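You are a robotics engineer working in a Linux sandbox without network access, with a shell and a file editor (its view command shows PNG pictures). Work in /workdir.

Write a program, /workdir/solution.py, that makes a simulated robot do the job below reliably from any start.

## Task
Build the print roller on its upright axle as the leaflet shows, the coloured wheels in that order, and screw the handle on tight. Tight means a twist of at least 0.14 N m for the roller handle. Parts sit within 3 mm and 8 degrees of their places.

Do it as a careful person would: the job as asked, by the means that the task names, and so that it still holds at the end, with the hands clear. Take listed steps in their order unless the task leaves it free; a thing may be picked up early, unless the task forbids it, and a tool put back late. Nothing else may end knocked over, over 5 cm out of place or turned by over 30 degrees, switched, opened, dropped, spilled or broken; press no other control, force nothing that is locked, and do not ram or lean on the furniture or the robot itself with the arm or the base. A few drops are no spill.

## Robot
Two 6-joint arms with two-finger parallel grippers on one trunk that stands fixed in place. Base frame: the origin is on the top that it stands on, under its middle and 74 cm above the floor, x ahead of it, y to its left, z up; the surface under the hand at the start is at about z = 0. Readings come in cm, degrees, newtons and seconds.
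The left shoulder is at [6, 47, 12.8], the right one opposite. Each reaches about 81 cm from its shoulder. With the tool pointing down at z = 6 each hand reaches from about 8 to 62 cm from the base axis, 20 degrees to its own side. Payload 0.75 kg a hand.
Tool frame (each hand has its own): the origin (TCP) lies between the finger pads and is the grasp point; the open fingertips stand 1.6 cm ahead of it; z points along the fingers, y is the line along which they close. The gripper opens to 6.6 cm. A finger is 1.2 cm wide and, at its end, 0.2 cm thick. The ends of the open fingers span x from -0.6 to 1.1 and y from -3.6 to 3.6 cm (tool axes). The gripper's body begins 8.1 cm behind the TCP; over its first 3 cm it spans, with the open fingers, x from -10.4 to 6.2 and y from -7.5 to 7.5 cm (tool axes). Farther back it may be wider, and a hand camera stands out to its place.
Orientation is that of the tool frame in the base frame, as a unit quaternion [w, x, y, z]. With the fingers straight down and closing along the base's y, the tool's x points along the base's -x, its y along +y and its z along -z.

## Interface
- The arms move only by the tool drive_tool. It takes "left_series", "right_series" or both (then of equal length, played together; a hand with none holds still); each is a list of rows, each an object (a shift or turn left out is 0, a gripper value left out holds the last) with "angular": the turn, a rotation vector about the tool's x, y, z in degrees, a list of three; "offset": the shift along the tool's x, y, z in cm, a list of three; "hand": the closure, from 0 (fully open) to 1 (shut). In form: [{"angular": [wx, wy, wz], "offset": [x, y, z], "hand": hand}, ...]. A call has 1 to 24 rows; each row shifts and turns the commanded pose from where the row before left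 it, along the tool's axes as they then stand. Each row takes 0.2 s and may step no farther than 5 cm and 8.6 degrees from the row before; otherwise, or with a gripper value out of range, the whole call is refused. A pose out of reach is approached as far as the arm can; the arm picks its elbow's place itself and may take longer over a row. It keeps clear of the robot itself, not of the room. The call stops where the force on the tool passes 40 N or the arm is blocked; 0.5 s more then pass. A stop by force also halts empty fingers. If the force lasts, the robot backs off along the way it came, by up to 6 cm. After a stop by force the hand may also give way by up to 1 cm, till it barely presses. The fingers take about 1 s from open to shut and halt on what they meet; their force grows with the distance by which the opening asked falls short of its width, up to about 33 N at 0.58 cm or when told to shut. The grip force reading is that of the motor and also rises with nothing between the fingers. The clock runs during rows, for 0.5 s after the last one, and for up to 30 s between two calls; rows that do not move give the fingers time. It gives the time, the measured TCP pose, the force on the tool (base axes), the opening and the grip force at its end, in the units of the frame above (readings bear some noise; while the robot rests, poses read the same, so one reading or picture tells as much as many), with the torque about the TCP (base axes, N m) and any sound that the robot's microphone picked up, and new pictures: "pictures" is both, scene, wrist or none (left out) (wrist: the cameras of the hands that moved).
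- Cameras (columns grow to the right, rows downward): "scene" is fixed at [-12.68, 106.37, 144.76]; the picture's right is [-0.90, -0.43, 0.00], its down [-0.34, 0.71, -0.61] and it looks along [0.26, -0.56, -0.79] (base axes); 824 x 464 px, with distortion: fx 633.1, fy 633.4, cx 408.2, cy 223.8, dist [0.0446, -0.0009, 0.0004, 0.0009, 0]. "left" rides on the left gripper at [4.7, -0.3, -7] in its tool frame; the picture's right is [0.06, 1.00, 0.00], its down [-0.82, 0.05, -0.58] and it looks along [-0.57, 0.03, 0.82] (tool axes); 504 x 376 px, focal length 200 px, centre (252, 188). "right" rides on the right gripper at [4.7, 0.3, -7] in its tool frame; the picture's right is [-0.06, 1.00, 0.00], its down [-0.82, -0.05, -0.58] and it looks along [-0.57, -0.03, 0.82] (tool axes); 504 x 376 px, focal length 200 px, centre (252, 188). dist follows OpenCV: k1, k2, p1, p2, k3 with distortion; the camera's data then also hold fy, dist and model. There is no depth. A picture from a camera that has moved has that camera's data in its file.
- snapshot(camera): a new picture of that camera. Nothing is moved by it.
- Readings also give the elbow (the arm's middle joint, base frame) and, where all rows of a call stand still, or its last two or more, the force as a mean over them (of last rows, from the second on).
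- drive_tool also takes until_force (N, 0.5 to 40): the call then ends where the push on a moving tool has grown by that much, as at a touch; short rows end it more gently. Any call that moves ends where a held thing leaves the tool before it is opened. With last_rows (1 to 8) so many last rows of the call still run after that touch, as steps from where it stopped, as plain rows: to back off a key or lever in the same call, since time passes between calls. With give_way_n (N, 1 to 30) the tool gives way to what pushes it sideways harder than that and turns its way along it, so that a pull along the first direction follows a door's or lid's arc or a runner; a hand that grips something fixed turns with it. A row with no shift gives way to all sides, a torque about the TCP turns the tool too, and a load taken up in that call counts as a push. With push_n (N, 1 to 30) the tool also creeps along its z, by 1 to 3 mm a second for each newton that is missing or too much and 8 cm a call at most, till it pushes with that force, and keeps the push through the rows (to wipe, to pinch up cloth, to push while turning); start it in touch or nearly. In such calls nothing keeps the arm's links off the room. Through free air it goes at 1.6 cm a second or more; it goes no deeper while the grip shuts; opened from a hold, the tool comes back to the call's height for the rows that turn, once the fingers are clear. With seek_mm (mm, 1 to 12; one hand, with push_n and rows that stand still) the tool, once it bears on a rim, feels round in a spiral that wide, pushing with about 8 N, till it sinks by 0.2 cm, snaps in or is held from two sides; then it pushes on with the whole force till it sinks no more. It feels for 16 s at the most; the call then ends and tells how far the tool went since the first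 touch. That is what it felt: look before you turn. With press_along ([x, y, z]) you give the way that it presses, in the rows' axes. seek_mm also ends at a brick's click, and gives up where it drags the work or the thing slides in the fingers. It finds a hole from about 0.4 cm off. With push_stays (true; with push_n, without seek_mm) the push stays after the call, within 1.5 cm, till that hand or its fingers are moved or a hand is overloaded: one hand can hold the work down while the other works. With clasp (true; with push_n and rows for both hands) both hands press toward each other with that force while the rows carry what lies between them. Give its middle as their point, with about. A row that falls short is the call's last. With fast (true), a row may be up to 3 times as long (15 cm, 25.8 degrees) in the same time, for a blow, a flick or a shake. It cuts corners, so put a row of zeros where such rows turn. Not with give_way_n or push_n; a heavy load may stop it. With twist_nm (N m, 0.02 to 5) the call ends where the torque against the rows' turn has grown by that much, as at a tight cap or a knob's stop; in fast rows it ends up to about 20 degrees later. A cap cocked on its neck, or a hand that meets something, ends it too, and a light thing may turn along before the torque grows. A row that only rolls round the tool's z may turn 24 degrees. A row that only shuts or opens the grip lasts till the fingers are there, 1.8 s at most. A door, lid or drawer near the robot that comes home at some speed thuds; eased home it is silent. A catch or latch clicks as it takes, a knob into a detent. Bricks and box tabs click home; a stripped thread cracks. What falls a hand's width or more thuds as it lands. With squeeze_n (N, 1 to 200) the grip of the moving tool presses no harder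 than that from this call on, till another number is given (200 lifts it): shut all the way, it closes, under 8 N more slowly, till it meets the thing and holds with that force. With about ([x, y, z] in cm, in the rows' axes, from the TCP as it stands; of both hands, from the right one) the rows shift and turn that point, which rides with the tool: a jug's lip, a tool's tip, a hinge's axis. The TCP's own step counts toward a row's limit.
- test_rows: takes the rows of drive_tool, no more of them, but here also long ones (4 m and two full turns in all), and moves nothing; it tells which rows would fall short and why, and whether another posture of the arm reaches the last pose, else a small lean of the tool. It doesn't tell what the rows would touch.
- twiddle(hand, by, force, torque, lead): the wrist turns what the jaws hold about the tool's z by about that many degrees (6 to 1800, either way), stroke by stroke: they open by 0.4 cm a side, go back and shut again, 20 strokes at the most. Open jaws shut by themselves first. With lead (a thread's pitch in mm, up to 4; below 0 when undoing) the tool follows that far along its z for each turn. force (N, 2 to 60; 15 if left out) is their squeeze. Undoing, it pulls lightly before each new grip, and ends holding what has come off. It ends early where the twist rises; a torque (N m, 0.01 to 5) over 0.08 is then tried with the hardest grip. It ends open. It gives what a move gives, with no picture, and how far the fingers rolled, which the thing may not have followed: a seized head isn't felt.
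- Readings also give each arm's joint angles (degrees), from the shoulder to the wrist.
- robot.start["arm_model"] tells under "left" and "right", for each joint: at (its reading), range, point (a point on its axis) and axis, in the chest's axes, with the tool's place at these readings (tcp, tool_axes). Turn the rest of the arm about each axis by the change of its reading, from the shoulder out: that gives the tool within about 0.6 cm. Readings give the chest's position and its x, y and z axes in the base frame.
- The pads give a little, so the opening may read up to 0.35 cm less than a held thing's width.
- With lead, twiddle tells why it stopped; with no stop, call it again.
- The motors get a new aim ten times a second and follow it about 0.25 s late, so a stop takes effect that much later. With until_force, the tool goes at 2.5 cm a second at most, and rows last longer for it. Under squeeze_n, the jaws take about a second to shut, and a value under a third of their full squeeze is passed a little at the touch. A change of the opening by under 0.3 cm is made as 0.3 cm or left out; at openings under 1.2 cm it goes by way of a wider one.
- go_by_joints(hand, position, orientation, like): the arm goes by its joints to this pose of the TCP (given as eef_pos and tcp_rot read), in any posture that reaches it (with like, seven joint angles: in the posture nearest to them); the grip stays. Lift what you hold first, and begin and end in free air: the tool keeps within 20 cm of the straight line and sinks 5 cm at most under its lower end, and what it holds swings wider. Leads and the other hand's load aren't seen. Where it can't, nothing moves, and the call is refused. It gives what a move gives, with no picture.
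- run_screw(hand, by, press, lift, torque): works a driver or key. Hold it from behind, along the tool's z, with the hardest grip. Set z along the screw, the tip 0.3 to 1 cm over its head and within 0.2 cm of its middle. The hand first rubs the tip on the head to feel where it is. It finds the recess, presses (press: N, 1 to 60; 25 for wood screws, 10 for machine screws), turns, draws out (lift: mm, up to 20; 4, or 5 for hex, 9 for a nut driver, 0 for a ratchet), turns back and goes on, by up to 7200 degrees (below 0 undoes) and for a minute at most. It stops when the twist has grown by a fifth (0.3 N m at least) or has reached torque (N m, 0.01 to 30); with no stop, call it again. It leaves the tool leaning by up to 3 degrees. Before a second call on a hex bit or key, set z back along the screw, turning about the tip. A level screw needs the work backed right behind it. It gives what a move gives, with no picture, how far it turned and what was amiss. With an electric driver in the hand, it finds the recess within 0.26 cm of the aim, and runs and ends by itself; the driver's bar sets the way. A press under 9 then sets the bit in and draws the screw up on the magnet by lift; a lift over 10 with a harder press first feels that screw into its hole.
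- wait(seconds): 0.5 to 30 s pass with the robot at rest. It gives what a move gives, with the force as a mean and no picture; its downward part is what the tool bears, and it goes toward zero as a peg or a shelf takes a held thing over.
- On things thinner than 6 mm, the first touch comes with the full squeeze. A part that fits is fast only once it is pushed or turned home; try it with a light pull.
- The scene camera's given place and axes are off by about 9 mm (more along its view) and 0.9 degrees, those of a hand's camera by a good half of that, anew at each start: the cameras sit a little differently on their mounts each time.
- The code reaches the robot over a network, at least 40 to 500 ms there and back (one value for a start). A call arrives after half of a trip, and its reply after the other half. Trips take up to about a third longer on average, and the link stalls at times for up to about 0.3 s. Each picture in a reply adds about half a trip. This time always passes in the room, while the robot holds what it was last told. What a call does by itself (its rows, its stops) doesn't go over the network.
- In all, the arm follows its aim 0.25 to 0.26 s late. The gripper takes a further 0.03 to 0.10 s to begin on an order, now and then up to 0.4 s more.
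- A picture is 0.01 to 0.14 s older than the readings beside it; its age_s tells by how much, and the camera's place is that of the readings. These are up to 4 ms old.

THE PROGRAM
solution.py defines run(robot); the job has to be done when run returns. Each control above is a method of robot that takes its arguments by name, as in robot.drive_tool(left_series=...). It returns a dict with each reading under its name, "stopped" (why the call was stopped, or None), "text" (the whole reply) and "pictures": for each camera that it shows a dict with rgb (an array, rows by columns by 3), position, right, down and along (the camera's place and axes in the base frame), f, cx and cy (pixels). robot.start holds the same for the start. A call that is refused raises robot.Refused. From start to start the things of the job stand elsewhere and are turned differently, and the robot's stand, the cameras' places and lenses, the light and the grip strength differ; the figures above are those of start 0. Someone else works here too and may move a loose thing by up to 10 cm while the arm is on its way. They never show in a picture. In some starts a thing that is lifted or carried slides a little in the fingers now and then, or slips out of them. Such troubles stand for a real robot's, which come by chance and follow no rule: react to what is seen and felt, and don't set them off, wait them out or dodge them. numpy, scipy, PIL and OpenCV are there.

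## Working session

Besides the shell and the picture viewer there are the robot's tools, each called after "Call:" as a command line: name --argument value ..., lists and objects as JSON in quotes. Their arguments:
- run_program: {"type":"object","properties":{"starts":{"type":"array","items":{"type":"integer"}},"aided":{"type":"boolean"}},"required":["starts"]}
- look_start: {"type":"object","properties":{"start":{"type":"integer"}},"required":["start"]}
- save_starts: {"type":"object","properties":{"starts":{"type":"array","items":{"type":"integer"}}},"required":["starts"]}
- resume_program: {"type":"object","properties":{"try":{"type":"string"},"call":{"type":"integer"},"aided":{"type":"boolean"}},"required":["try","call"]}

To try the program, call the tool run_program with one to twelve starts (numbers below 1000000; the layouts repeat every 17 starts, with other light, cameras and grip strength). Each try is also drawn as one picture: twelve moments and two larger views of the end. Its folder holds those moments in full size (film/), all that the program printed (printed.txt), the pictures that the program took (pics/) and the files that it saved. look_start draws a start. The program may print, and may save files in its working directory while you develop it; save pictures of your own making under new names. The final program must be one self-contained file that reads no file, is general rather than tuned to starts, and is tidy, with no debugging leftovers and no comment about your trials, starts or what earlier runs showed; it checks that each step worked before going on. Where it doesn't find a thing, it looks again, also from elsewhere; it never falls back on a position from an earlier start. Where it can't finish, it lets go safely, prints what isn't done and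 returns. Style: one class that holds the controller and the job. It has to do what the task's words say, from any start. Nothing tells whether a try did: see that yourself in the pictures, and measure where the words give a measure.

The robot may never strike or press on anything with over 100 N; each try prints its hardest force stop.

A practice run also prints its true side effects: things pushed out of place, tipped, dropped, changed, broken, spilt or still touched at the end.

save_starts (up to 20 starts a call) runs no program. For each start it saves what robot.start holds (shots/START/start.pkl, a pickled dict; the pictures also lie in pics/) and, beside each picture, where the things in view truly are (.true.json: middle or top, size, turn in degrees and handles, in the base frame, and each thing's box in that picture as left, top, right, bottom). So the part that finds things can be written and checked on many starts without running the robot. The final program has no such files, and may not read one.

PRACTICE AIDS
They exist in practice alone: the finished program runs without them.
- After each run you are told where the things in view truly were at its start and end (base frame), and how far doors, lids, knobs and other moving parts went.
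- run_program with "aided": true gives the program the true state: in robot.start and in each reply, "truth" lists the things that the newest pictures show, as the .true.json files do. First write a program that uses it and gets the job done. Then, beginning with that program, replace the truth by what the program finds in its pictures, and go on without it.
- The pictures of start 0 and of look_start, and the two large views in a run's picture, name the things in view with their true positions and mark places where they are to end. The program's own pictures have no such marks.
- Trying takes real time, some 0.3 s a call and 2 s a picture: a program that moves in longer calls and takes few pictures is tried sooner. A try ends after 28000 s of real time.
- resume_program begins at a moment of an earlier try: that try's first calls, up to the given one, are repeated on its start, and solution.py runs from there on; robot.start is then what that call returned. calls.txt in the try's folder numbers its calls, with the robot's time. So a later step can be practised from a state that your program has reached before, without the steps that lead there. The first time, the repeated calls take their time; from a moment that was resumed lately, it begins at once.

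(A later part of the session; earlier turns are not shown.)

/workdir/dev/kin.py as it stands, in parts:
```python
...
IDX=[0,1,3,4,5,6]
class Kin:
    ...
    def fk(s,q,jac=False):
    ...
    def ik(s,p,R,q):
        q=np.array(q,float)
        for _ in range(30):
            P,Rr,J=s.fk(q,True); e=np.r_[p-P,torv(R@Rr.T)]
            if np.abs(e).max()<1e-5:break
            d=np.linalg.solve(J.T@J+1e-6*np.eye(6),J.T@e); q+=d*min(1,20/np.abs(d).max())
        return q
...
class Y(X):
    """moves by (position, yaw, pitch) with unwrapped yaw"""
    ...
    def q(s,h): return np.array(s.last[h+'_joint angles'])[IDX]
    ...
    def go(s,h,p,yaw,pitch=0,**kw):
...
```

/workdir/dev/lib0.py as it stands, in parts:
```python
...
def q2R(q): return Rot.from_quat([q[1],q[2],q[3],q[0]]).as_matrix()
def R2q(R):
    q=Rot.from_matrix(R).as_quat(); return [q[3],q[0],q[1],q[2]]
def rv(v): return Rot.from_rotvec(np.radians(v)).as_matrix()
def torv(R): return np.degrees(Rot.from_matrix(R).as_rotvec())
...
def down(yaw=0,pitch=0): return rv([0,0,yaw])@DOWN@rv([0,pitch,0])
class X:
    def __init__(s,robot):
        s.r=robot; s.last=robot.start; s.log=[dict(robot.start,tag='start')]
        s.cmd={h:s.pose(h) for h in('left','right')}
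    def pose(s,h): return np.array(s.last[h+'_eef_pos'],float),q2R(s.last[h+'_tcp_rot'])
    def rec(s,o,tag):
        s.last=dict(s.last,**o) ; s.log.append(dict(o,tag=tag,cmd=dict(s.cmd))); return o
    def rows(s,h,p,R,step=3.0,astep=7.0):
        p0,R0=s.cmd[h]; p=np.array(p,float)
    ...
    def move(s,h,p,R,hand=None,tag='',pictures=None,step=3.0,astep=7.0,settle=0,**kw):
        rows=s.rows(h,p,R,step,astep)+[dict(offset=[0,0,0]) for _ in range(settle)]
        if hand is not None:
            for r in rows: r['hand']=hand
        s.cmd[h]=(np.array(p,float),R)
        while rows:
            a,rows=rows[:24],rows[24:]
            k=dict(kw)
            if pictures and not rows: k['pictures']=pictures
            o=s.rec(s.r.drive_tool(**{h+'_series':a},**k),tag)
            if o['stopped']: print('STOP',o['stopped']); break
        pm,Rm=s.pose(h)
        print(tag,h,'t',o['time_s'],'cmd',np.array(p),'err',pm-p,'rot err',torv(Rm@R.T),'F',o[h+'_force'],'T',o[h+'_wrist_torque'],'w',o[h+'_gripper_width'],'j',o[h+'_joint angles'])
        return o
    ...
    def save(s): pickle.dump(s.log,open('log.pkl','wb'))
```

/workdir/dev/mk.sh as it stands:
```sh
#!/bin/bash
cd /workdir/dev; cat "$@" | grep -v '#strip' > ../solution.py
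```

View /tmp/a.png

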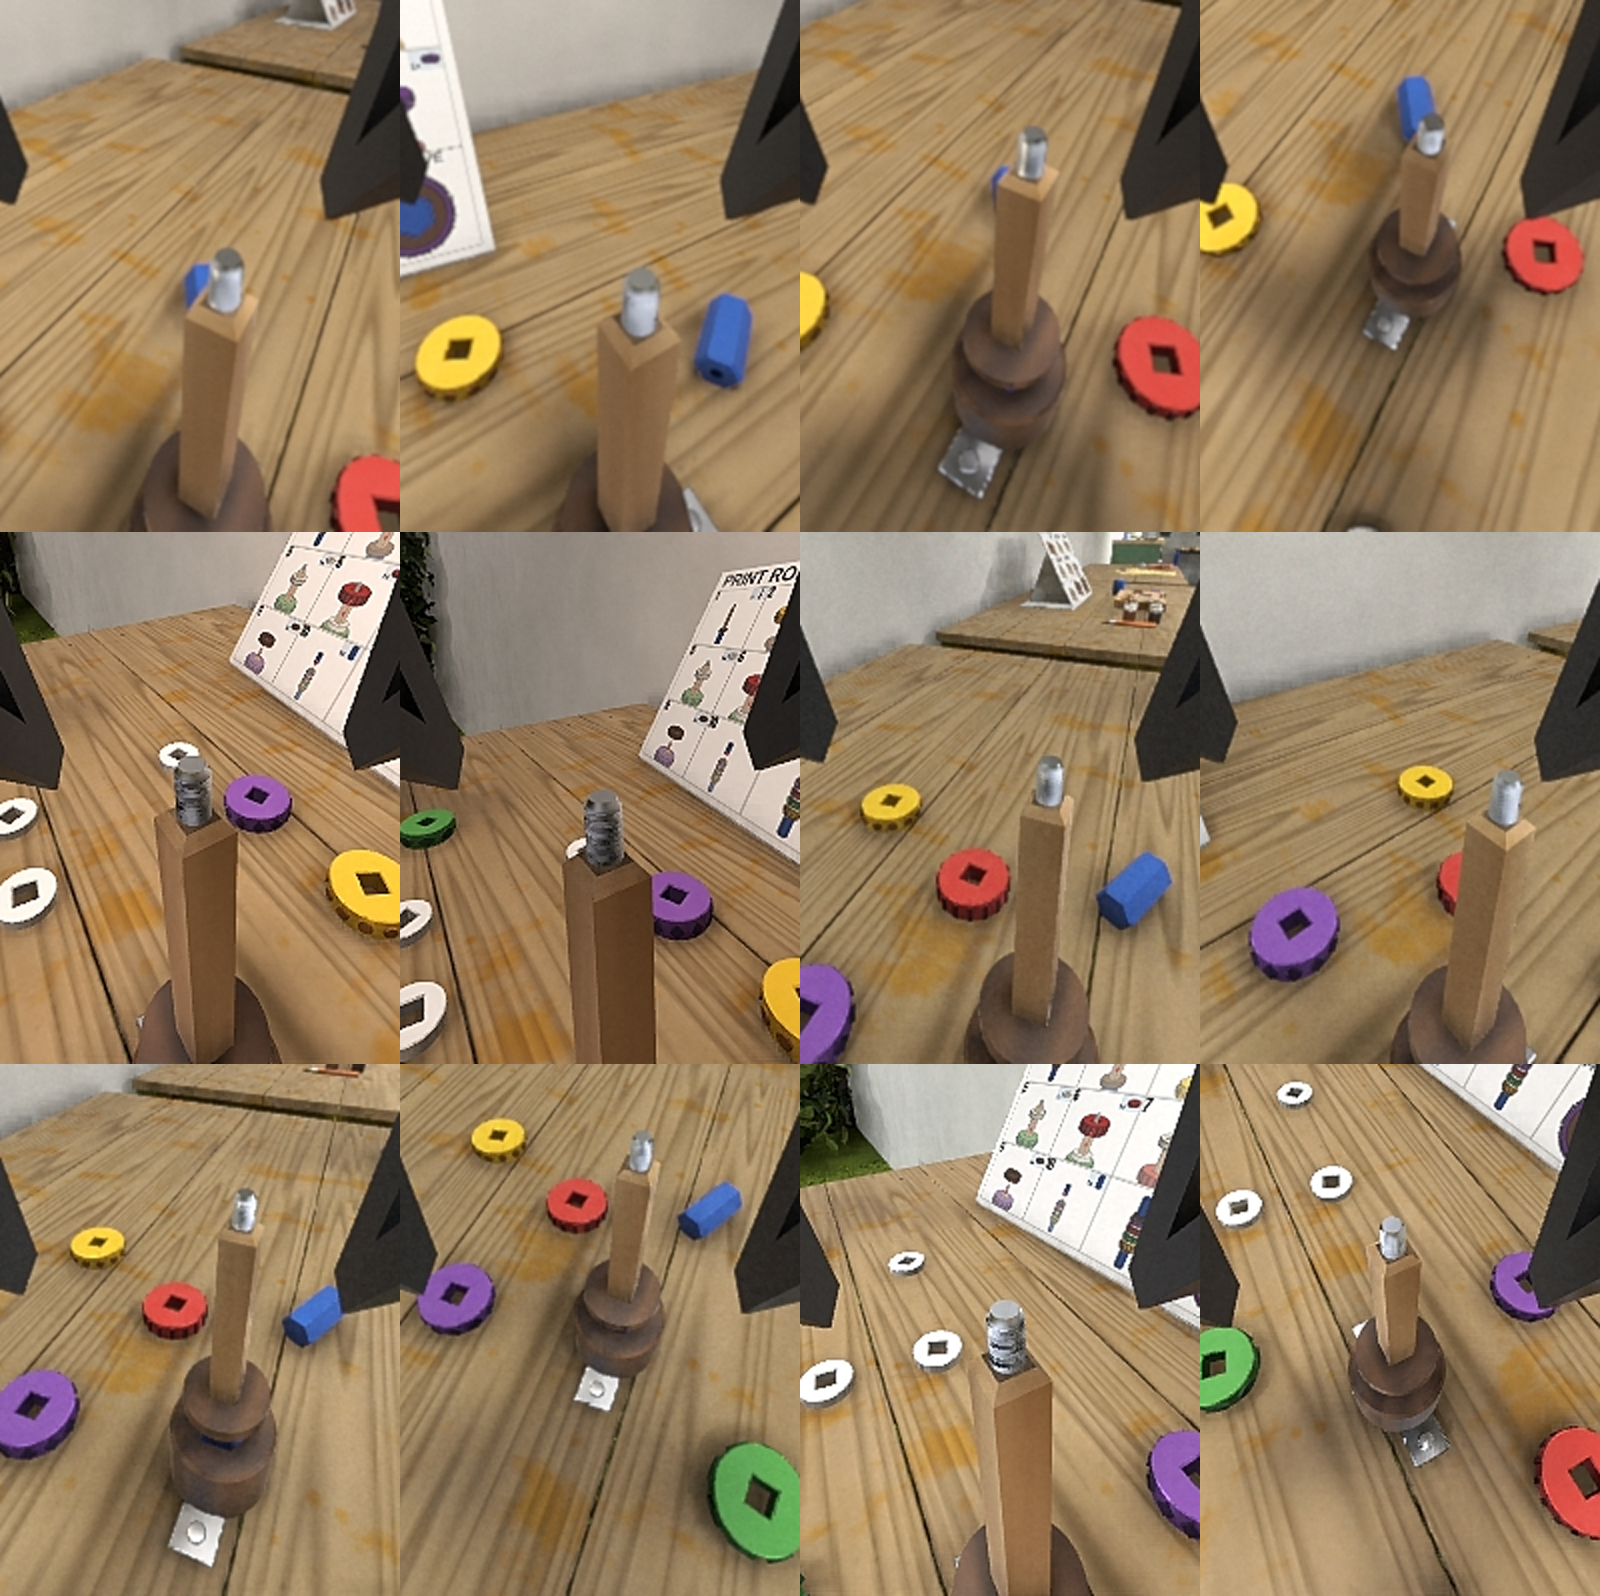

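```bash
cd /workdir/dev; cat > col.py <<'EOF'
import pickle,json,cv2,numpy as np
S={}
W=[]
for s in range(17):
    st=pickle.load(open(f'../shots/{s}/start.pkl','rb'))
    for cam in ('left','right','scene'):
        im=st['pictures'][cam]['rgb'].astype(float)
        T=json.load(open(f'../shots/{s}/pics/000_{cam}.true.json'))['things']
        l=np.log(im+4); u=l[...,0]-l[...,1]; v=l[...,2]-l[...,1]
        wood=(u>.08)&(u<.5)&(v<-.15)&(v>-.7)&(im[...,1]>50)
        w=np.median(l[wood],axis=0); W.append([w[0]-w[1],w[2]-w[1],np.exp(w[1]),wood.mean()])
        l-=w
        for t in T:
            if 'box' not in t or t['name'] in('leaflet','roller axle'): continue
            a,b,c,d=t['box']
            if c-a<14 or d-b<12 or a<2 or b<2 or c>im.shape[1]-3: continue
            yy,xx=np.mgrid[b:d,a:c]; r=np.hypot((xx-(a+c)/2)/(c-a)*2,(yy-(b+d)/2)/(d-b)*2)
            m=(r>.5)&(r<.75) if 'handle' not in t['name'] else r<.5
            p=l[b:d,a:c][m]; q=np.median(p,axis=0)
            if np.median(np.abs(p-q))>.15 or q[1]<-1.2: continue
            S.setdefault(t['name'],[]).append([q[0]-q[1],q[2]-q[1],q[1],q.max()])
np.set_printoptions(precision=2,suppress=True)
print('wood',np.percentile(W,[0,10,50,90,100],axis=0).T)
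for k,v in S.items(): print(k,len(v));print(np.percentile(v,[0,10,50,90,100],axis=0).T)
EOF
python3 col.py
```

```text
wood [[  0.12   0.16   0.2    0.23   0.26]
 [ -0.41  -0.38  -0.35  -0.3   -0.25]
 [107.   120.   139.   162.   196.  ]
 [  0.22   0.32   0.46   0.52   0.55]]
dot print wheel 24
[[-0.17 -0.16 -0.06  0.01  0.01]
 [-0.9  -0.86 -0.62 -0.32 -0.25]
 [ 0.28  0.37  0.46  0.51  0.52]
 [ 0.28  0.37  0.46  0.51  0.52]]
spacer 90
[[-0.25 -0.21 -0.19 -0.17 -0.12]
 [ 0.25  0.31  0.33  0.36  0.4 ]
 [ 0.28  0.43  0.55  0.69  0.76]
 [ 0.58  0.73  0.89  1.02  1.08]]
leaf print wheel 31
[[-0.75 -0.74 -0.7  -0.67 -0.67]
 [-0.35 -0.34 -0.31 -0.29 -0.26]
 [ 0.03  0.09  0.21  0.3   0.34]
 [ 0.03  0.09  0.21  0.3   0.34]]
diamond print wheel 35
[[ 0.17  0.22  0.24  0.25  0.26]
 [ 0.87  0.92  0.97  1.    1.03]
 [-0.63 -0.45 -0.34 -0.26 -0.21]
 [ 0.38  0.52  0.63  0.71  0.76]]
roller handle 37
[[-0.65 -0.63 -0.58 -0.53 -0.48]
 [ 0.71  0.81  0.88  0.92  0.93]
 [-0.66 -0.54 -0.26 -0.1  -0.05]
 [ 0.24  0.37  0.61  0.75  0.76]]
bar print wheel 31
[[ 0.61  0.67  0.76  0.8   0.82]
 [ 0.2   0.21  0.22  0.24  0.27]
 [-0.77 -0.59 -0.48 -0.43 -0.34]
 [ 0.06  0.15  0.28  0.33  0.35]]
end disc 30
[[-0.04 -0.    0.06  0.09  0.09]
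 [ 0.1   0.1   0.14  0.21  0.26]
 [-0.68 -0.53 -0.42 -0.17 -0.08]
 [-0.43 -0.41 -0.3   0.03  0.12]]
```

```bash
cd /workdir/dev; cat > cal.py <<'EOF'
from kin import *
from scipy.optimize import least_squares
from scipy.ndimage import map_coordinates, gaussian_filter
import sys
def logim(rgb):
    im=rgb.astype(np.float32); l=np.log(im+4); u=l[...,0]-l[...,1]; v=l[...,2]-l[...,1]
    wood=(u>.08)&(u<.5)&(v<-.15)&(v>-.7)&(im[...,1]>50)
    l-=np.median(l[wood],axis=0); return np.dstack([l[...,0]-l[...,1],l[...,2]-l[...,1],l[...,1]])
def masks(rgb):
    f=logim(rgb);u,v,g=f[...,0],f[...,1],f[...,2]
    return {'dot':(v<-.2)&(u<.06)&(u>-.3)&(g>.15),'spa':(abs(u+.19)<.1)&(abs(v-.33)<.12)&(g>.15),'lea':(u<-.5)&(v<0)&(g>-.35),'dia':(v>.7)&(u>0)&(g>-.9),'bar':(u>.5)&(g>-1.)}
def holes(m):
    cs,hi=cv2.findContours(m.astype(np.uint8),cv2.RETR_CCOMP,cv2.CHAIN_APPROX_NONE); out=[]
    if hi is None: return out
    for c,h in zip(cs,hi[0]):
        if h[3]>=0 and cv2.contourArea(c)>12:
            a=cv2.contourArea(c)/cv2.contourArea(cs[h[3]])
            if .06<a<.4: M=cv2.moments(c); out.append([M['m10']/M['m00'],M['m01']/M['m00']])
    return out
def cam(p): return np.array([p['right'],p['down'],p['along']]).T,np.array(p['position'])
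def proj(R,t,P,f=199.6):
    c=(np.array(P)-t)@R; return c[...,:2]/c[...,2:]*f+[251.5,187.5]
def pnp(p,T):
    R,t=cam(p); R=Rot.from_matrix(R).as_matrix(); ms=masks(p['rgb']); pairs=[]
    for k,m in ms.items():
        for uv in holes(m):
            C=[np.r_[x['centre'][:2],x['foot_top_z'][1]] for x in T if x['name'][:3]==k]
            d=[np.linalg.norm(proj(R,t,c)-uv) for c in C]
            if min(d)<25: pairs.append((C[np.argmin(d)],uv))
    return pairs
if __name__=='__main__':
  for run in sys.argv[1:]:
    L=pickle.load(open(f'../runs/{run}/log.pkl','rb')); T=L[0]['truth']; D={'left':[],'right':[]}
    for o in L:
      for h in ('left','right'):
        if h not in o.get('pictures',{}): continue
        p=o['pictures'][h]; pr=pnp(p,T); R,t=cam(p); R=Rot.from_matrix(R).as_matrix()
        if not pr: continue
        P=np.array([a for a,b in pr]);U=np.array([b for a,b in pr])
        q=np.array(o[h+'_joint angles'])[IDX]; qc=Kin(L[0],h).ik(*o['cmd'][h],q) if 'cmd' in o else q
        D[h].append(dict(q=q,qc=qc,R=R,t=t,P=P,U=U,Rt=q2R(o[h+'_tcp_rot']),pt=np.array(o[h+'_eef_pos'])))
        if len(pr)<5: continue
        r=least_squares(lambda x:(proj(rv(x[:3])@R,t+x[3:],P)-U).ravel(),np.zeros(6),loss='soft_l1')
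        print(h,q,len(pr),'rot',r.x[:3].round(1),'pos',r.x[3:].round(2),'rms %.2f'%r.fun.std())
    pickle.dump((L[0]['arm_model'],{h:Kin(L[0],h) for h in D},D),open(f'cal_{run}.pkl','wb'))
EOF
python3 cal.py 003_start0 003_start8
```

```text
left [ 37.1  -4.9  75.7   0.1 109.7  37.1] 6 rot [1.8 3.7 0.6] pos [ 0.63 -0.17 -0.8 ] rms 0.13
right [ 62.1  34.6  29.5   0.1 116.7  62. ] 5 rot [-0.7 -0.7 -1.8] pos [ 0.62  0.15 -0.14] rms 0.25
left [ 43.9  21.7  58.5   1.3 112.1   6. ] 6 rot [2.7 3.8 0.5] pos [ 0.53  0.01 -0.55] rms 0.17
left [ 40.3 -23.8 109.5   0.4  94.9  25.6] 6 rot [1.9 3.5 0.8] pos [ 0.39 -0.11 -0.78] rms 0.14
left [ 70.2  -0.2  87.3 -10.1  88.7  66.1] 6 rot [3.4 2.3 1.6] pos [ 1.1   0.14 -1.09] rms 0.13
left [60.9 -3.1 90.9 -6.3 90.6 66. ] 5 rot [3.2 2.9 1.4] pos [ 1.08  0.02 -1.02] rms 0.15
left [ 46.9   4.3  82.6  -3.3  96.6 -52.2] 5 rot [2.6 3.6 0.9] pos [ 0.31  0.6  -0.82] rms 0.22
left [ 70.8  19.7  61.4 -13.1  92.7  63.2] 6 rot [3.3 2.5 1.7] pos [ 1.27  0.2  -0.98] rms 0.22
left [55.8 -3.9 92.6 -2.6 78.1  9.6] 5 rot [3.2 3.2 1.2] pos [ 0.53 -0.14 -0.84] rms 0.17
left [59.7 12.  73.3  4.7 98.5 57.3] 7 rot [3.1 3.1 0.6] pos [ 0.9   0.19 -0.79] rms 0.24
left [69.3 16.9 63.5 -3.9 97.4 48.1] 6 rot [3.6 2.3 1. ] pos [ 0.81  0.11 -0.96] rms 0.15
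left [ 43.  -14.5 106.5  -8.   96.1 -48.9] 5 rot [2.  3.  1.4] pos [-0.17  0.65 -0.84] rms 0.08
left [ 41.8  12.9  68.1   3.5 102.4  51.9] 6 rot [1.9 4.  0.5] pos [ 0.98  0.07 -0.83] rms 0.19
left [33.6 -4.5 97.9 -0.8 93.  -7.5] 6 rot [1.5 3.5 1.1] pos [ 0.03  0.03 -0.74] rms 0.20
right [ 64.2  -5.  101.   13.7  67.3 -41.5] 5 rot [-0.6  0.7 -0.9] pos [-0.09  0.27  0.04] rms 0.14
right [ 50.9 -15.2 106.4  -4.5  91.9 -54.4] 5 rot [-0.6  0.1 -1.4] pos [-0.06  0.06  0.16] rms 0.08
right [ 52.    1.8  90.6   5.7  76.5 -28.5] 7 rot [-0.4  0.5 -1.3] pos [0.05 0.42 0.09] rms 0.09
right [ 47.    2.8  88.4  16.1  74.3 -50.1] 5 rot [-0.3  0.7 -1.3] pos [-0.36  0.38 -0.18] rms 0.13
right [ 64.6  12.1  69.7   3.2  93.6 -40. ] 5 rot [-0.4 -0.2 -1.5] pos [-0.41  0.27 -0.25] rms 0.10
right [ 48.9 -12.3 106.6  -2.9  91.6 -26.9] 7 rot [-0.4 -0.3 -1.6] pos [-0.15  0.48 -0.26] rms 0.23
right [70.5 30.3 45.7 -1.9 95.7 10.1] 6 rot [-0.3 -0.1 -1.6] pos [0.29 0.38 0.01] rms 0.14
right [ 45.6  13.   78.    1.1  88.1 -29.9] 5 rot [-0.5  0.3 -1.4] pos [0.06 0.34 0.07] rms 0.13
right [71.1  6.4 80.6 -0.5 92.   8.5] 6 rot [-0.  -0.8 -1.6] pos [ 0.06  0.34 -0.45] rms 0.16
right [72.  16.9 65.8 -4.8 86.  21.3] 5 rot [ 0.2 -0.3 -1.4] pos [ 0.37  0.21 -0.26] rms 0.18
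right [63.4 21.8 65.8 -0.3 63.7 -0.1] 5 rot [-0.1  0.3 -1.3] pos [0.09 0.5  0.  ] rms 0.10
right [ 57.6  22.9  65.1  17.9  67.3 -39.1] 6 rot [-0.4  0.7 -1. ] pos [-0.23  0.43 -0.06] rms 0.11
right [ 69.4  22.8  65.3 -18.9  67.4  39.1] 5 rot [ 0.3  0.  -1.2] pos [0.67 0.35 0.03] rms 0.15
right [63.6 13.7 87.4 -0.6 35.1  0.1] 5 rot [ 0.3  0.5 -0.8] pos [ 0.04  0.41 -0.04] rms 0.11
left [ 60.3  19.6  48.9   0.  112.3  60.2] 5 rot [-0.8 -1.6 -3. ] pos [-0.29 -0.23 -1.11] rms 0.21
left [ 53.5 -27.2 115.7   4.2  84.6 -32.1] 5 rot [-1.5 -0.2 -2.7] pos [-0.2  -0.75 -1.06] rms 0.10
left [ 39.9   1.4  86.9  -2.2  93.4 -63.4] 5 rot [-1.4  0.1 -2.7] pos [-0.47 -0.43 -1.01] rms 0.24
left [ 43.2  -5.5  94.3   8.8  86.1 -65.4] 5 rot [-1.6 -0.5 -2.7] pos [-0.6  -0.65 -1.03] rms 0.14
left [56.3  3.3 85.9  5.5 92.7 54. ] 5 rot [-1.1 -1.4 -2.7] pos [-0.09 -0.32 -1.11] rms 0.16
left [ 35.8 -20.9 114.3  -7.   91.8 -54.9] 7 rot [-1.3  0.5 -2.8] pos [-0.21 -0.41 -0.95] rms 0.22
right [ 52.4   1.9  90.6   5.3  76.6 -27.8] 6 rot [ 1.1  0.6 -1.8] pos [ 0.18  0.86 -0.32] rms 0.23
right [ 64.4  12.1  69.8   3.1  93.6 -40.2] 5 rot [ 1.1  1.  -1.7] pos [-0.03  0.82 -0.51] rms 0.10
right [ 48.5 -12.  106.7  -2.8  91.5 -27.2] 5 rot [ 1.1  0.5 -1.6] pos [ 0.55  0.72 -0.64] rms 0.15
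right [ 63.8 -13.  110.1  -8.5  59.5  19.8] 5 rot [ 1.6  1.1 -1.6] pos [ 0.56  0.57 -0.02] rms 0.06
right [ 40.1  -1.3  93.9  -3.   94.  -26.5] 5 rot [ 1.1  0.1 -1.8] pos [ 0.39  0.53 -0.5 ] rms 0.12
right [ 39.8   7.2  81.9 -11.9  97.4 -61.6] 5 rot [ 1.1  0.1 -1.6] pos [ 0.22  0.71 -0.8 ] rms 0.25
right [70.6 30.5 45.8 -1.9 95.8 10.1] 6 rot [ 1.1  1.2 -1.6] pos [ 0.61  0.64 -0.27] rms 0.20
right [ 45.5  13.1  77.9   0.9  88.5 -29.7] 5 rot [ 1.   0.4 -1.9] pos [ 0.3   0.7  -0.36] rms 0.20
right [ 44.3  12.2  73.7  10.4  92.2 -73.6] 6 rot [ 0.7  0.5 -2. ] pos [-0.34  0.9  -0.31] rms 0.14
right [71.5  6.4 80.3 -0.8 92.3  8.8] 5 rot [ 1.2  1.1 -1.7] pos [ 0.58  0.55 -0.4 ] rms 0.27
right [71.9 17.3 65.7 -4.8 86.5 21.3] 6 rot [ 1.2  1.2 -1.6] pos [ 0.61  0.58 -0.21] rms 0.16
right [ 70.4 -15.6 105.3  -0.5  90.2 -19.8] 5 rot [ 1.   1.  -1.8] pos [ 0.18  0.81 -0.43] rms 0.13
right [ 63.   11.8  75.8  -1.   92.3 -34.1] 5 rot [ 1.   0.6 -1.9] pos [-0.06  0.83 -0.5 ] rms 0.21
right [ 74.5  18.7  72.  -19.3  65.4  40.4] 5 rot [ 1.8  1.3 -1.1] pos [ 0.72  0.3  -0.04] rms 0.37
right [ 68.5  33.6  42.4  -0.8 103.6   0.4] 6 rot [ 1.   0.9 -1.7] pos [ 0.44  0.68 -0.43] rms 0.19
```

```bash
cd /workdir/dev; cat > cal2.py <<'EOF'
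from cal import *
def links(k,q):
    R=np.eye(3);t=np.zeros(3);axs=[];pts=[]
    for a,p,d in zip(k.ax,k.pt,np.array(q)-k.q0):
        axs.append(R@a);pts.append(R@p+t)
        Ri=rv(a*d); t=t+R@(p-Ri@p); R=R@Ri
    return np.array(axs),np.array(pts),R@k.p0+t,R@k.R0
def grav(k,q):
    ax,pt,P,R=links(k,q)
    M=[(0.8,(pt[1]+pt[2])/2,1),(.75,(pt[2]+pt[4])/2,3),(.9,P+R@[-1.,0,-12.],5)]
    return np.array([sum(m*9.81*np.cross((c-pt[j])/100,[0,0,-1])@ax[j] for m,c,l in M if j<=l) for j in range(6)])
for run in sys.argv[1:]:
  am,K,D=pickle.load(open(f'cal_{run}.pkl','rb'))
  for h in D:
    k=K[h]
    for d in D[h]:
        d['g']=grav(k,d['q']); d['ax'],d['ptj'],_,_=links(k,d['q']); d['s']=d['qc']-d['q']
    for name,use in (('cam',[0,1,0,0,0]),('off+cam',[1,1,0,0,0]),('+grav',[1,1,1,0,0]),('+grav+base',[1,1,1,0,1]),('+grav+lash',[1,1,1,1,0])):
        sig=np.r_[[2]*6,[.6]*3,[.4]*3,[.5]*6,[1]*6,[.5]*3,[.5]*3]*np.repeat(use,6)
        def model(x,d):
            dq=x[:6]+x[12:18]*d['g']+x[18:24]*np.tanh(d['s']*5)
            R=d['R']@rv(x[6:9]);t=d['t']+d['R']@x[9:12]
            for j in range(5,-1,-1):
                Q=rv(d['ax'][j]*dq[j]); R=Q@R; t=Q@(t-d['ptj'][j])+d['ptj'][j]
            Q=rv(x[24:27]); return Q@R,Q@(t-k.pt[0])+k.pt[0]+x[27:30]
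        def res(z):
            x=z*sig; return np.concatenate([(proj(*model(x,d),d['P'])-d['U']).ravel() for d in D[h]]+[z*.4])
        r=least_squares(res,np.zeros(30),loss='soft_l1'); x=r.x*sig
        print(run,h,name,'rms %.2f'%r.fun[:-30].std(),'n',len(r.fun)-30,'\n     ',*[x[i*6:i*6+6].round(2) for i in range(5) if use[i]])
  print(np.array([d['g'] for d in D[h]]).mean(0),np.array([d['g'] for d in D[h]]).std(0))
EOF
python3 cal2.py 003_start0 003_start8
```

```text
003_start0 left cam rms 7.72 n 222 
      [ 2.    3.1   1.16 -1.18 -0.84  0.1 ]
003_start0 left off+cam rms 1.04 n 222 
      [-1.18  1.38 -0.86  0.39  3.37  0.13] [ 0.45 -0.25  0.06 -0.37 -0.08  0.55]
003_start0 left +grav rms 0.94 n 222 
      [-1.14  1.49 -4.89  0.38  3.78  0.16] [ 0.62 -0.11  0.13 -0.43 -0.23  0.79] [ 0.   -0.02  0.91 -0.54  0.16 -0.01]
003_start0 left +grav+base rms 0.24 n 222 
      [-0.36  0.26  0.09  1.15  3.65  0.63] [ 0.27  0.23  0.18 -0.66 -0.46  0.79] [ 0.    0.01 -0.03 -0.29 -0.17 -0.  ] [-0.   -0.21  0.02  1.29  0.16 -0.09]
003_start0 left +grav+lash rms 0.90 n 222 
      [-1.21  1.9  -5.07  0.45  3.98  0.01] [ 0.41 -0.14  0.09 -0.44 -0.36  0.83] [-0.   -0.07  0.88 -0.15  0.18  0.  ] [ 0.04  0.1   0.04 -0.08 -0.09  0.13]
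003_start0 right cam rms 1.51 n 254 
      [-0.17 -0.98  1.26  0.05 -0.08  0.77]
003_start0 right off+cam rms 0.28 n 254 
      [ 0.08  0.06 -0.07 -0.66  0.61  1.44] [-0.51  0.17  0.3   0.06  0.25  0.44]
003_start0 right +grav rms 0.27 n 254 
      [ 0.09  0.24 -0.95 -0.67  0.77  1.45] [-0.55  0.14  0.27  0.07  0.22  0.44] [-0.   -0.02  0.18  0.05 -0.13 -0.02]
003_start0 right +grav+base rms 0.22 n 254 
      [ 0.18 -0.25  0.11 -0.62  0.67  1.5 ] [-0.54  0.12  0.29  0.09  0.2   0.45] [-0.    0.02  0.04  0.09 -0.02 -0.01] [ 0.05 -0.1   0.01  0.25  0.15  0.04]
003_start0 right +grav+lash rms 0.25 n 254 
      [ 0.12  0.19 -0.74 -0.67  0.69  1.46] [-0.51  0.13  0.31  0.07  0.24  0.45] [ 0.   -0.01  0.15 -0.07 -0.16 -0.01] [-0.02 -0.01 -0.01 -0.07 -0.02 -0.  ]
[ 0.     5.853  3.896 -0.021  0.173 -0.   ] [0.    1.565 0.179 0.112 0.158 0.001]
003_start8 left cam rms 1.82 n 212 
      [-1.23 -1.79  2.07 -0.34 -0.11  1.05]
003_start8 left off+cam rms 0.31 n 212 
      [-0.1  -0.3   0.43  0.62 -0.72 -2.55] [-0.66 -0.31  0.24 -0.38 -0.15  1.07]
003_start8 left +grav rms 0.28 n 212 
      [-0.07 -0.25  1.1   0.6  -0.79 -2.62] [-0.71 -0.29  0.14 -0.36 -0.13  1.01] [ 0.    0.   -0.16  0.05 -0.05 -0.  ]
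003_start8 left +grav+base rms 0.26 n 212 
      [-0.17  0.08  0.59  0.59 -0.76 -2.66] [-0.73 -0.38  0.11 -0.3  -0.14  1.  ] [-0.   -0.02 -0.1  -0.07 -0.06 -0.01] [ 0.13 -0.24  0.01 -0.18  0.04  0.01]
003_start8 left +grav+lash rms 0.28 n 212 
      [-0.06 -0.16  0.96  0.6  -0.76 -2.56] [-0.73 -0.3   0.14 -0.35 -0.13  0.99] [ 0.    0.   -0.14  0.02 -0.11  0.01] [-0.01 -0.04 -0.01  0.    0.01 -0.07]
003_start8 right cam rms 1.74 n 272 
      [-1.02 -0.43  1.88  0.04  0.19  0.67]
003_start8 right off+cam rms 0.32 n 272 
      [-0.13 -0.06  0.06  0.86 -0.63  1.48] [-0.06  0.11  0.33 -0.28  0.27  0.72]
003_start8 right +grav rms 0.29 n 272 
      [-0.14 -0.44  1.16  0.87 -0.84  1.47] [ 0.01  0.08  0.33 -0.27  0.33  0.73] [ 0.    0.03 -0.21  0.04  0.13 -0.  ]
003_start8 right +grav+base rms 0.24 n 272 
      [-0.25 -0.07  0.7   0.77 -0.85  1.41] [-0.11  0.19  0.37 -0.38  0.28  0.73] [-0.    0.   -0.16 -0.06  0.11 -0.01] [-0.21  0.1  -0.02 -0.29 -0.01  0.22]
003_start8 right +grav+lash rms 0.28 n 272 
      [-0.15 -0.38  1.24  0.87 -0.82  1.46] [-0.02  0.08  0.32 -0.27  0.34  0.71] [-0.    0.03 -0.24  0.05  0.11 -0.01] [-0.   -0.01 -0.01  0.02 -0.01 -0.  ]
[ 0.     5.784  3.89  -0.015  0.162 -0.   ] [0.    1.56  0.163 0.103 0.158 0.001]
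```

```bash
cd /workdir/dev; cat > fr.py <<'EOF'
from kin import *
import sys
for run in sys.argv[1:]:
  L=pickle.load(open(f'../runs/{run}/log.pkl','rb'))
  for h in ('left','right'):
    k=Kin(L[0],h); qp=np.array(L[0][h+'_joint angles'])[IDX]; A=[];cp=None
    for o in L[1:]:
        if 'cmd' not in o or h+'_eef_pos' not in o: continue
        q=k.ik(np.array(o[h+'_eef_pos']),q2R(o[h+'_tcp_rot']),np.array(o[h+'_joint angles'])[IDX])
        p,R=o['cmd'][h]; qc=k.ik(p,R,q)
        if cp is not None and np.linalg.norm(cp[0]-p)>1e-6 and o['tag']!='via':
            # direction at the end of the move
            pb=p+(cp[0]-p)*.15; Rb=R@rv(torv(R.T@cp[1])*.15); A.append(np.r_[qc-k.ik(pb,Rb,q),qc-q])
        cp=(p,R)
    A=np.array(A)
    print(run,h)
    for j in range(6):
        a=A[A[:,j]>.5,6+j];b=A[A[:,j]<-.5,6+j]
        print('  j',j+1,'+ %.2f sd %.2f n%d'%(a.mean(),a.std(),len(a)),'- %.2f sd %.2f n%d'%(b.mean(),b.std(),len(b)))
EOF
python3 fr.py 003_start0 003_start8 2>/dev/null
```

```text
003_start0 left
  j 1 + 0.79 sd 1.07 n12 - 1.12 sd 1.98 n10
  j 2 + -0.37 sd 1.60 n15 - -2.92 sd 2.40 n10
  j 3 + 2.62 sd 2.70 n11 - 1.10 sd 2.40 n15
  j 4 + 0.53 sd 0.24 n6 - -0.23 sd 1.20 n12
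  j 5 + -0.31 sd 0.97 n15 - -1.58 sd 1.35 n8
  j 6 + 3.11 sd 3.71 n12 - 3.29 sd 4.24 n14
003_start0 right
  j 1 + 0.01 sd 0.16 n10 - -0.14 sd 0.39 n10
  j 2 + 0.92 sd 0.34 n13 - -0.63 sd 0.56 n11
  j 3 + 0.06 sd 0.21 n12 - -0.80 sd 0.24 n15
  j 4 + 0.27 sd 0.21 n11 - -0.00 sd 0.32 n10
  j 5 + 0.54 sd 0.29 n14 - -0.05 sd 0.08 n8
  j 6 + 0.20 sd 0.23 n10 - -0.11 sd 0.35 n15
003_start8 left
  j 1 + 4.93 sd 1.59 n13 - 7.46 sd 4.80 n11
  j 2 + 7.98 sd 2.15 n14 - 2.63 sd 3.16 n11
  j 3 + -4.60 sd 3.65 n12 - -10.71 sd 3.44 n14
  j 4 + -1.92 sd 1.89 n9 - -1.87 sd 1.59 n14
  j 5 + 3.64 sd 2.39 n14 - 2.16 sd 1.97 n10
  j 6 + 9.74 sd 3.32 n14 - 11.14 sd 5.44 n12
003_start8 right
  j 1 + -0.08 sd 0.19 n11 - -0.23 sd 0.17 n10
  j 2 + 0.52 sd 0.28 n14 - -1.04 sd 0.50 n10
  j 3 + 0.26 sd 0.22 n12 - -0.46 sd 0.22 n15
  j 4 + 0.56 sd 0.28 n12 - 0.01 sd 0.41 n10
  j 5 + 0.26 sd 0.24 n14 - -0.28 sd 0.18 n8
  j 6 + -0.04 sd 0.18 n10 - -0.43 sd 0.24 n15
```

```bash
cd /workdir/runs; grep -n "TEXT\|STOP" -B1 003_start0/printed.txt 003_start8/printed.txt | cut -c1-300; grep left 003_start0/printed.txt | cut -c1-150 | head -12
```

```text
003_start0/printed.txt-17-view left t 56.0 cmd [15.229  8.507 21.315] err [1.221 0.963 0.505] rot err [ 0.821 -0.355 -5.478] F [-0.4, 1.2, -0.4] T [-0.02, 0.02, -0.02] w 6.6 j [76.6, -2.6, 0.0, 96.0, -4.5, 73.9, 16.7]
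003_start0/printed.txt:18:   TEXT ["left hand out of reach, approached as far as the arm can: row 7 (row 7: the arm would meet the robot's body; short by 1.6 cm and 5.0 degrees)"]
--
003_start8/printed.txt-5-view left t 13.6 cmd [15.651 -0.402 23.682] err [0.579 5.052 0.048] rot err [-1.29  -0.614 -4.79 ] F [-1.0, 5.7, -3.1] T [-0.07, -0.03, -0.02] w 6.6 j [76.6, 14.2, 0.0, 69.6, -0.3, 94.5, 13.8]
003_start8/printed.txt:6:   TEXT ["left hand out of reach, approached as far as the arm can: row 9 (row 9: the arm would meet the robot's body; short by 1.9 cm and 2.0 degrees)"]
view left t 5.3 cmd [35.993 17.446 23.918] err [-0.053  0.184  0.182] rot err [ 0.035 -0.137  0.275] F [-4.4, 3.4, -2.2] T [-0.06, -0.05, -0.01] w 6.6
view left t 8.4 cmd [19.04  26.938 23.166] err [ 0.16  -0.238 -0.236] rot err [0.623 0.07  0.214] F [2.1, -2.8, 2.3] T [0.02, -0.02, 0.02] w 6.6 j [53
view left t 11.9 cmd [23.825 31.897 24.923] err [-0.305  0.113  0.037] rot err [-0.183 -0.418 -0.291] F [-2.0, 1.6, -1.4] T [-0.07, -0.04, -0.06] w 6.
view left t 14.7 cmd [22.136 12.976 24.558] err [-0.206  0.174  0.182] rot err [ 0.237 -0.342 -0.028] F [-0.6, 3.8, -2.7] T [-0.07, 0.01, -0.03] w 6.6
view left t 17.7 cmd [24.305  2.345 21.363] err [-0.215  0.235  0.007] rot err [ 0.482 -0.49   0.111] F [-2.3, 5.0, -1.9] T [0.07, 0.02, 0.02] w 6.6 j
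view left t 20.9 cmd [24.78  17.948 24.98 ] err [ 0.12  -0.348 -0.6  ] rot err [ 1.053  0.221 -0.272] F [1.4, -4.5, 2.1] T [-0.03, -0.09, -0.04] w 6.6
view left t 23.1 cmd [32.428 13.405 23.117] err [-0.228  0.355  0.223] rot err [ 0.5   -0.17   0.097] F [-2.4, 2.9, -1.8] T [0.0, -0.02, 0.0] w 6.6 j 
view left t 27.0 cmd [31.893 21.312 24.728] err [ 0.177 -0.502 -0.728] rot err [ 0.602  0.598 -0.066] F [2.3, -3.1, 1.0] T [-0.06, -0.02, 0.0] w 6.6 j
view left t 31.3 cmd [26.04   3.598 24.208] err [-0.15   0.102  0.162] rot err [ 0.197 -0.147 -0.289] F [-0.7, 2.7, -1.2] T [0.01, 0.0, 0.01] w 6.6 j 
view left t 36.0 cmd [27.395 11.382 24.724] err [ 0.045 -0.492 -0.964] rot err [1.46  0.247 0.146] F [3.9, -5.4, 1.8] T [0.04, 0.01, 0.02] w 6.6 j [61
view left t 39.6 cmd [22.919 10.921 24.864] err [ 0.121 -0.391 -0.834] rot err [ 1.495  0.29  -0.245] F [2.2, -5.0, 1.2] T [0.1, 0.06, -0.02] w 6.6 j 
view left t 42.6 cmd [20.559 27.86  21.903] err [ 0.231 -0.13  -0.143] rot err [ 0.251 -0.15  -0.232] F [1.4, -2.4, 1.8] T [-0.03, -0.06, 0.04] w 6.6 
```

```bash
cd /workdir/dev; python3 - <<'EOF'
s=open('lib0.py').read()
s=s.replace("class X:","_f=None\ndef say(*a):\n    global _f\n    if _f is None: _f=open('out.txt','w')\n    print(*a,file=_f,flush=True)\nclass X:").replace("print(tag,h","say(tag,h").replace("print('STOP'","say('STOP'")
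open('lib0.py','w').write(s)
s=open('kin.py').read().replace("print(","say(");open('kin.py','w').write(s)
EOF
cat > e3.py <<'EOF'
def run(robot):
    x=Y(robot); h='right'; k=x.k[h]
    try:
        x.go('left',[22,35,26],-30,0,tag='park')
        x.go(h,[31,-3,23],60,-30,tag='pose',settle=3)
        q0=k.ik(*x.cmd[h],x.q(h)); st=np.array([.15,.3,.3,.15,.15,.15])
        def rep(tag,off):
            q=k.ik(*x.pose(h),x.q(h)); say('#',tag,'cmd',off.round(2),'q',(q-q0).round(2),'u',(off-(q-q0)).round(2),x.last[h+'_force'],x.last['time_s'])
        rep('begin',st*0)
        for i in list(range(1,9))+[8,8]+list(range(7,-9,-1))+[-8,-8]+list(range(-7,1))+[0,0]:
            x.move(h,*k.fk(q0+st*i),tag='step'); rep('step',st*i)
        for i in (8,-8,4,-4,6,4,4,-6,-3,-3):
            x.move(h,*k.fk(q0+st*i),tag='step'); rep('jump',st*i)
        for i in range(3):
            x.rec(robot.wait(seconds=3),'wait'); rep('wait',st*-3)
        t=robot.test_rows(right_series=[dict(offset=[0,0,5])]); say(t)
        t=robot.test_rows(right_series=[dict(offset=[0,0,5]),dict(offset=[-30,0,0])]); say(t)
        p,R=k.fk(q0)
        o=x.rec(robot.go_by_joints(hand=h,position=list(p),orientation=R2q(R)),'gbj'); rep('gbj',st*0); say(o['text']); x.cmd[h]=(p,R)
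        for i in (6,-6):
            x.move(h,*k.fk(q0+st*i),tag='step'); rep('jump',st*i)
        # touch the table
        x.go(h,[30,-25,20],45,-30,tag='# over'); x.go(h,[30,-25,4],45,-30,tag='# over',settle=2)
        o=x.move(h,[30,-25,-1],down(45,-30),tag='# touch',until_force=6,step=.5); say(o['text'])
        for i in range(2): x.move(h,*x.cmd[h],tag='# hold',pictures='wrist')
        x.move(h,[30,-25,4],down(45,-30),tag='# up',settle=2)
        for c in (0.,.25,.5,.75,1.,0):
            x.move(h,*x.cmd[h],hand=c,tag='# grip',pictures='wrist',settle=3)
    finally:
        x.save()
EOF
./mk.sh lib0.py kin.py e3.py
```

```text
(no output)
```

Call:
run_program --starts '[0]'

```text
start 0: the program ran to its end; ended at 86 s after 70 calls; force stops 0; side effects: none; picture: runs/004_start0/film.png
truly, at the start (base frame, cm): dot print wheel middle [44.9, 6.3, 0.8], turned 152.0 degrees; spacer middle [41.6, 25.5, 0.5], turned -69.0 degrees; leaf print wheel middle [29.6, 38.0, 0.8], turned -53.0 degrees; spacer middle [26.3, 17.6, 0.5], turned 174.0 degrees; bar print wheel middle [23.6, -2.3, 0.8], turned -66.0 degrees; spacer middle [26.6, 25.5, 0.5], turned -61.0 degrees; diamond print wheel middle [43.8, 16.3, 0.8], turned -66.0 degrees; end disc middle [17.7, -16.6, 0.5], turned 27.0 degrees; roller handle middle [36.9, -9.1, 1.3], turned -56.0 degrees; roller axle middle [31.0, 3.0, 9.6], turned -90.0 degrees; leaflet middle [66.2, 20.8, 13.3], turned -97.0 degrees
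truly, at the end (base frame, cm): dot print wheel middle [44.9, 6.3, 0.8], turned 152.0 degrees; spacer middle [41.6, 25.5, 0.5], turned -69.0 degrees; leaf print wheel middle [29.6, 38.0, 0.8], turned -53.0 degrees; spacer middle [26.3, 17.6, 0.5], turned 174.0 degrees; bar print wheel middle [23.6, -2.3, 0.8], turned -66.0 degrees; spacer middle [26.6, 25.5, 0.5], turned -61.0 degrees; diamond print wheel middle [43.8, 16.3, 0.8], turned -66.0 degrees; end disc middle [17.7, -16.6, 0.5], turned 27.0 degrees; roller handle middle [36.9, -9.1, 1.3], turned -56.0 degrees; roller axle middle [31.0, 3.0, 9.6], turned -90.0 degrees
```

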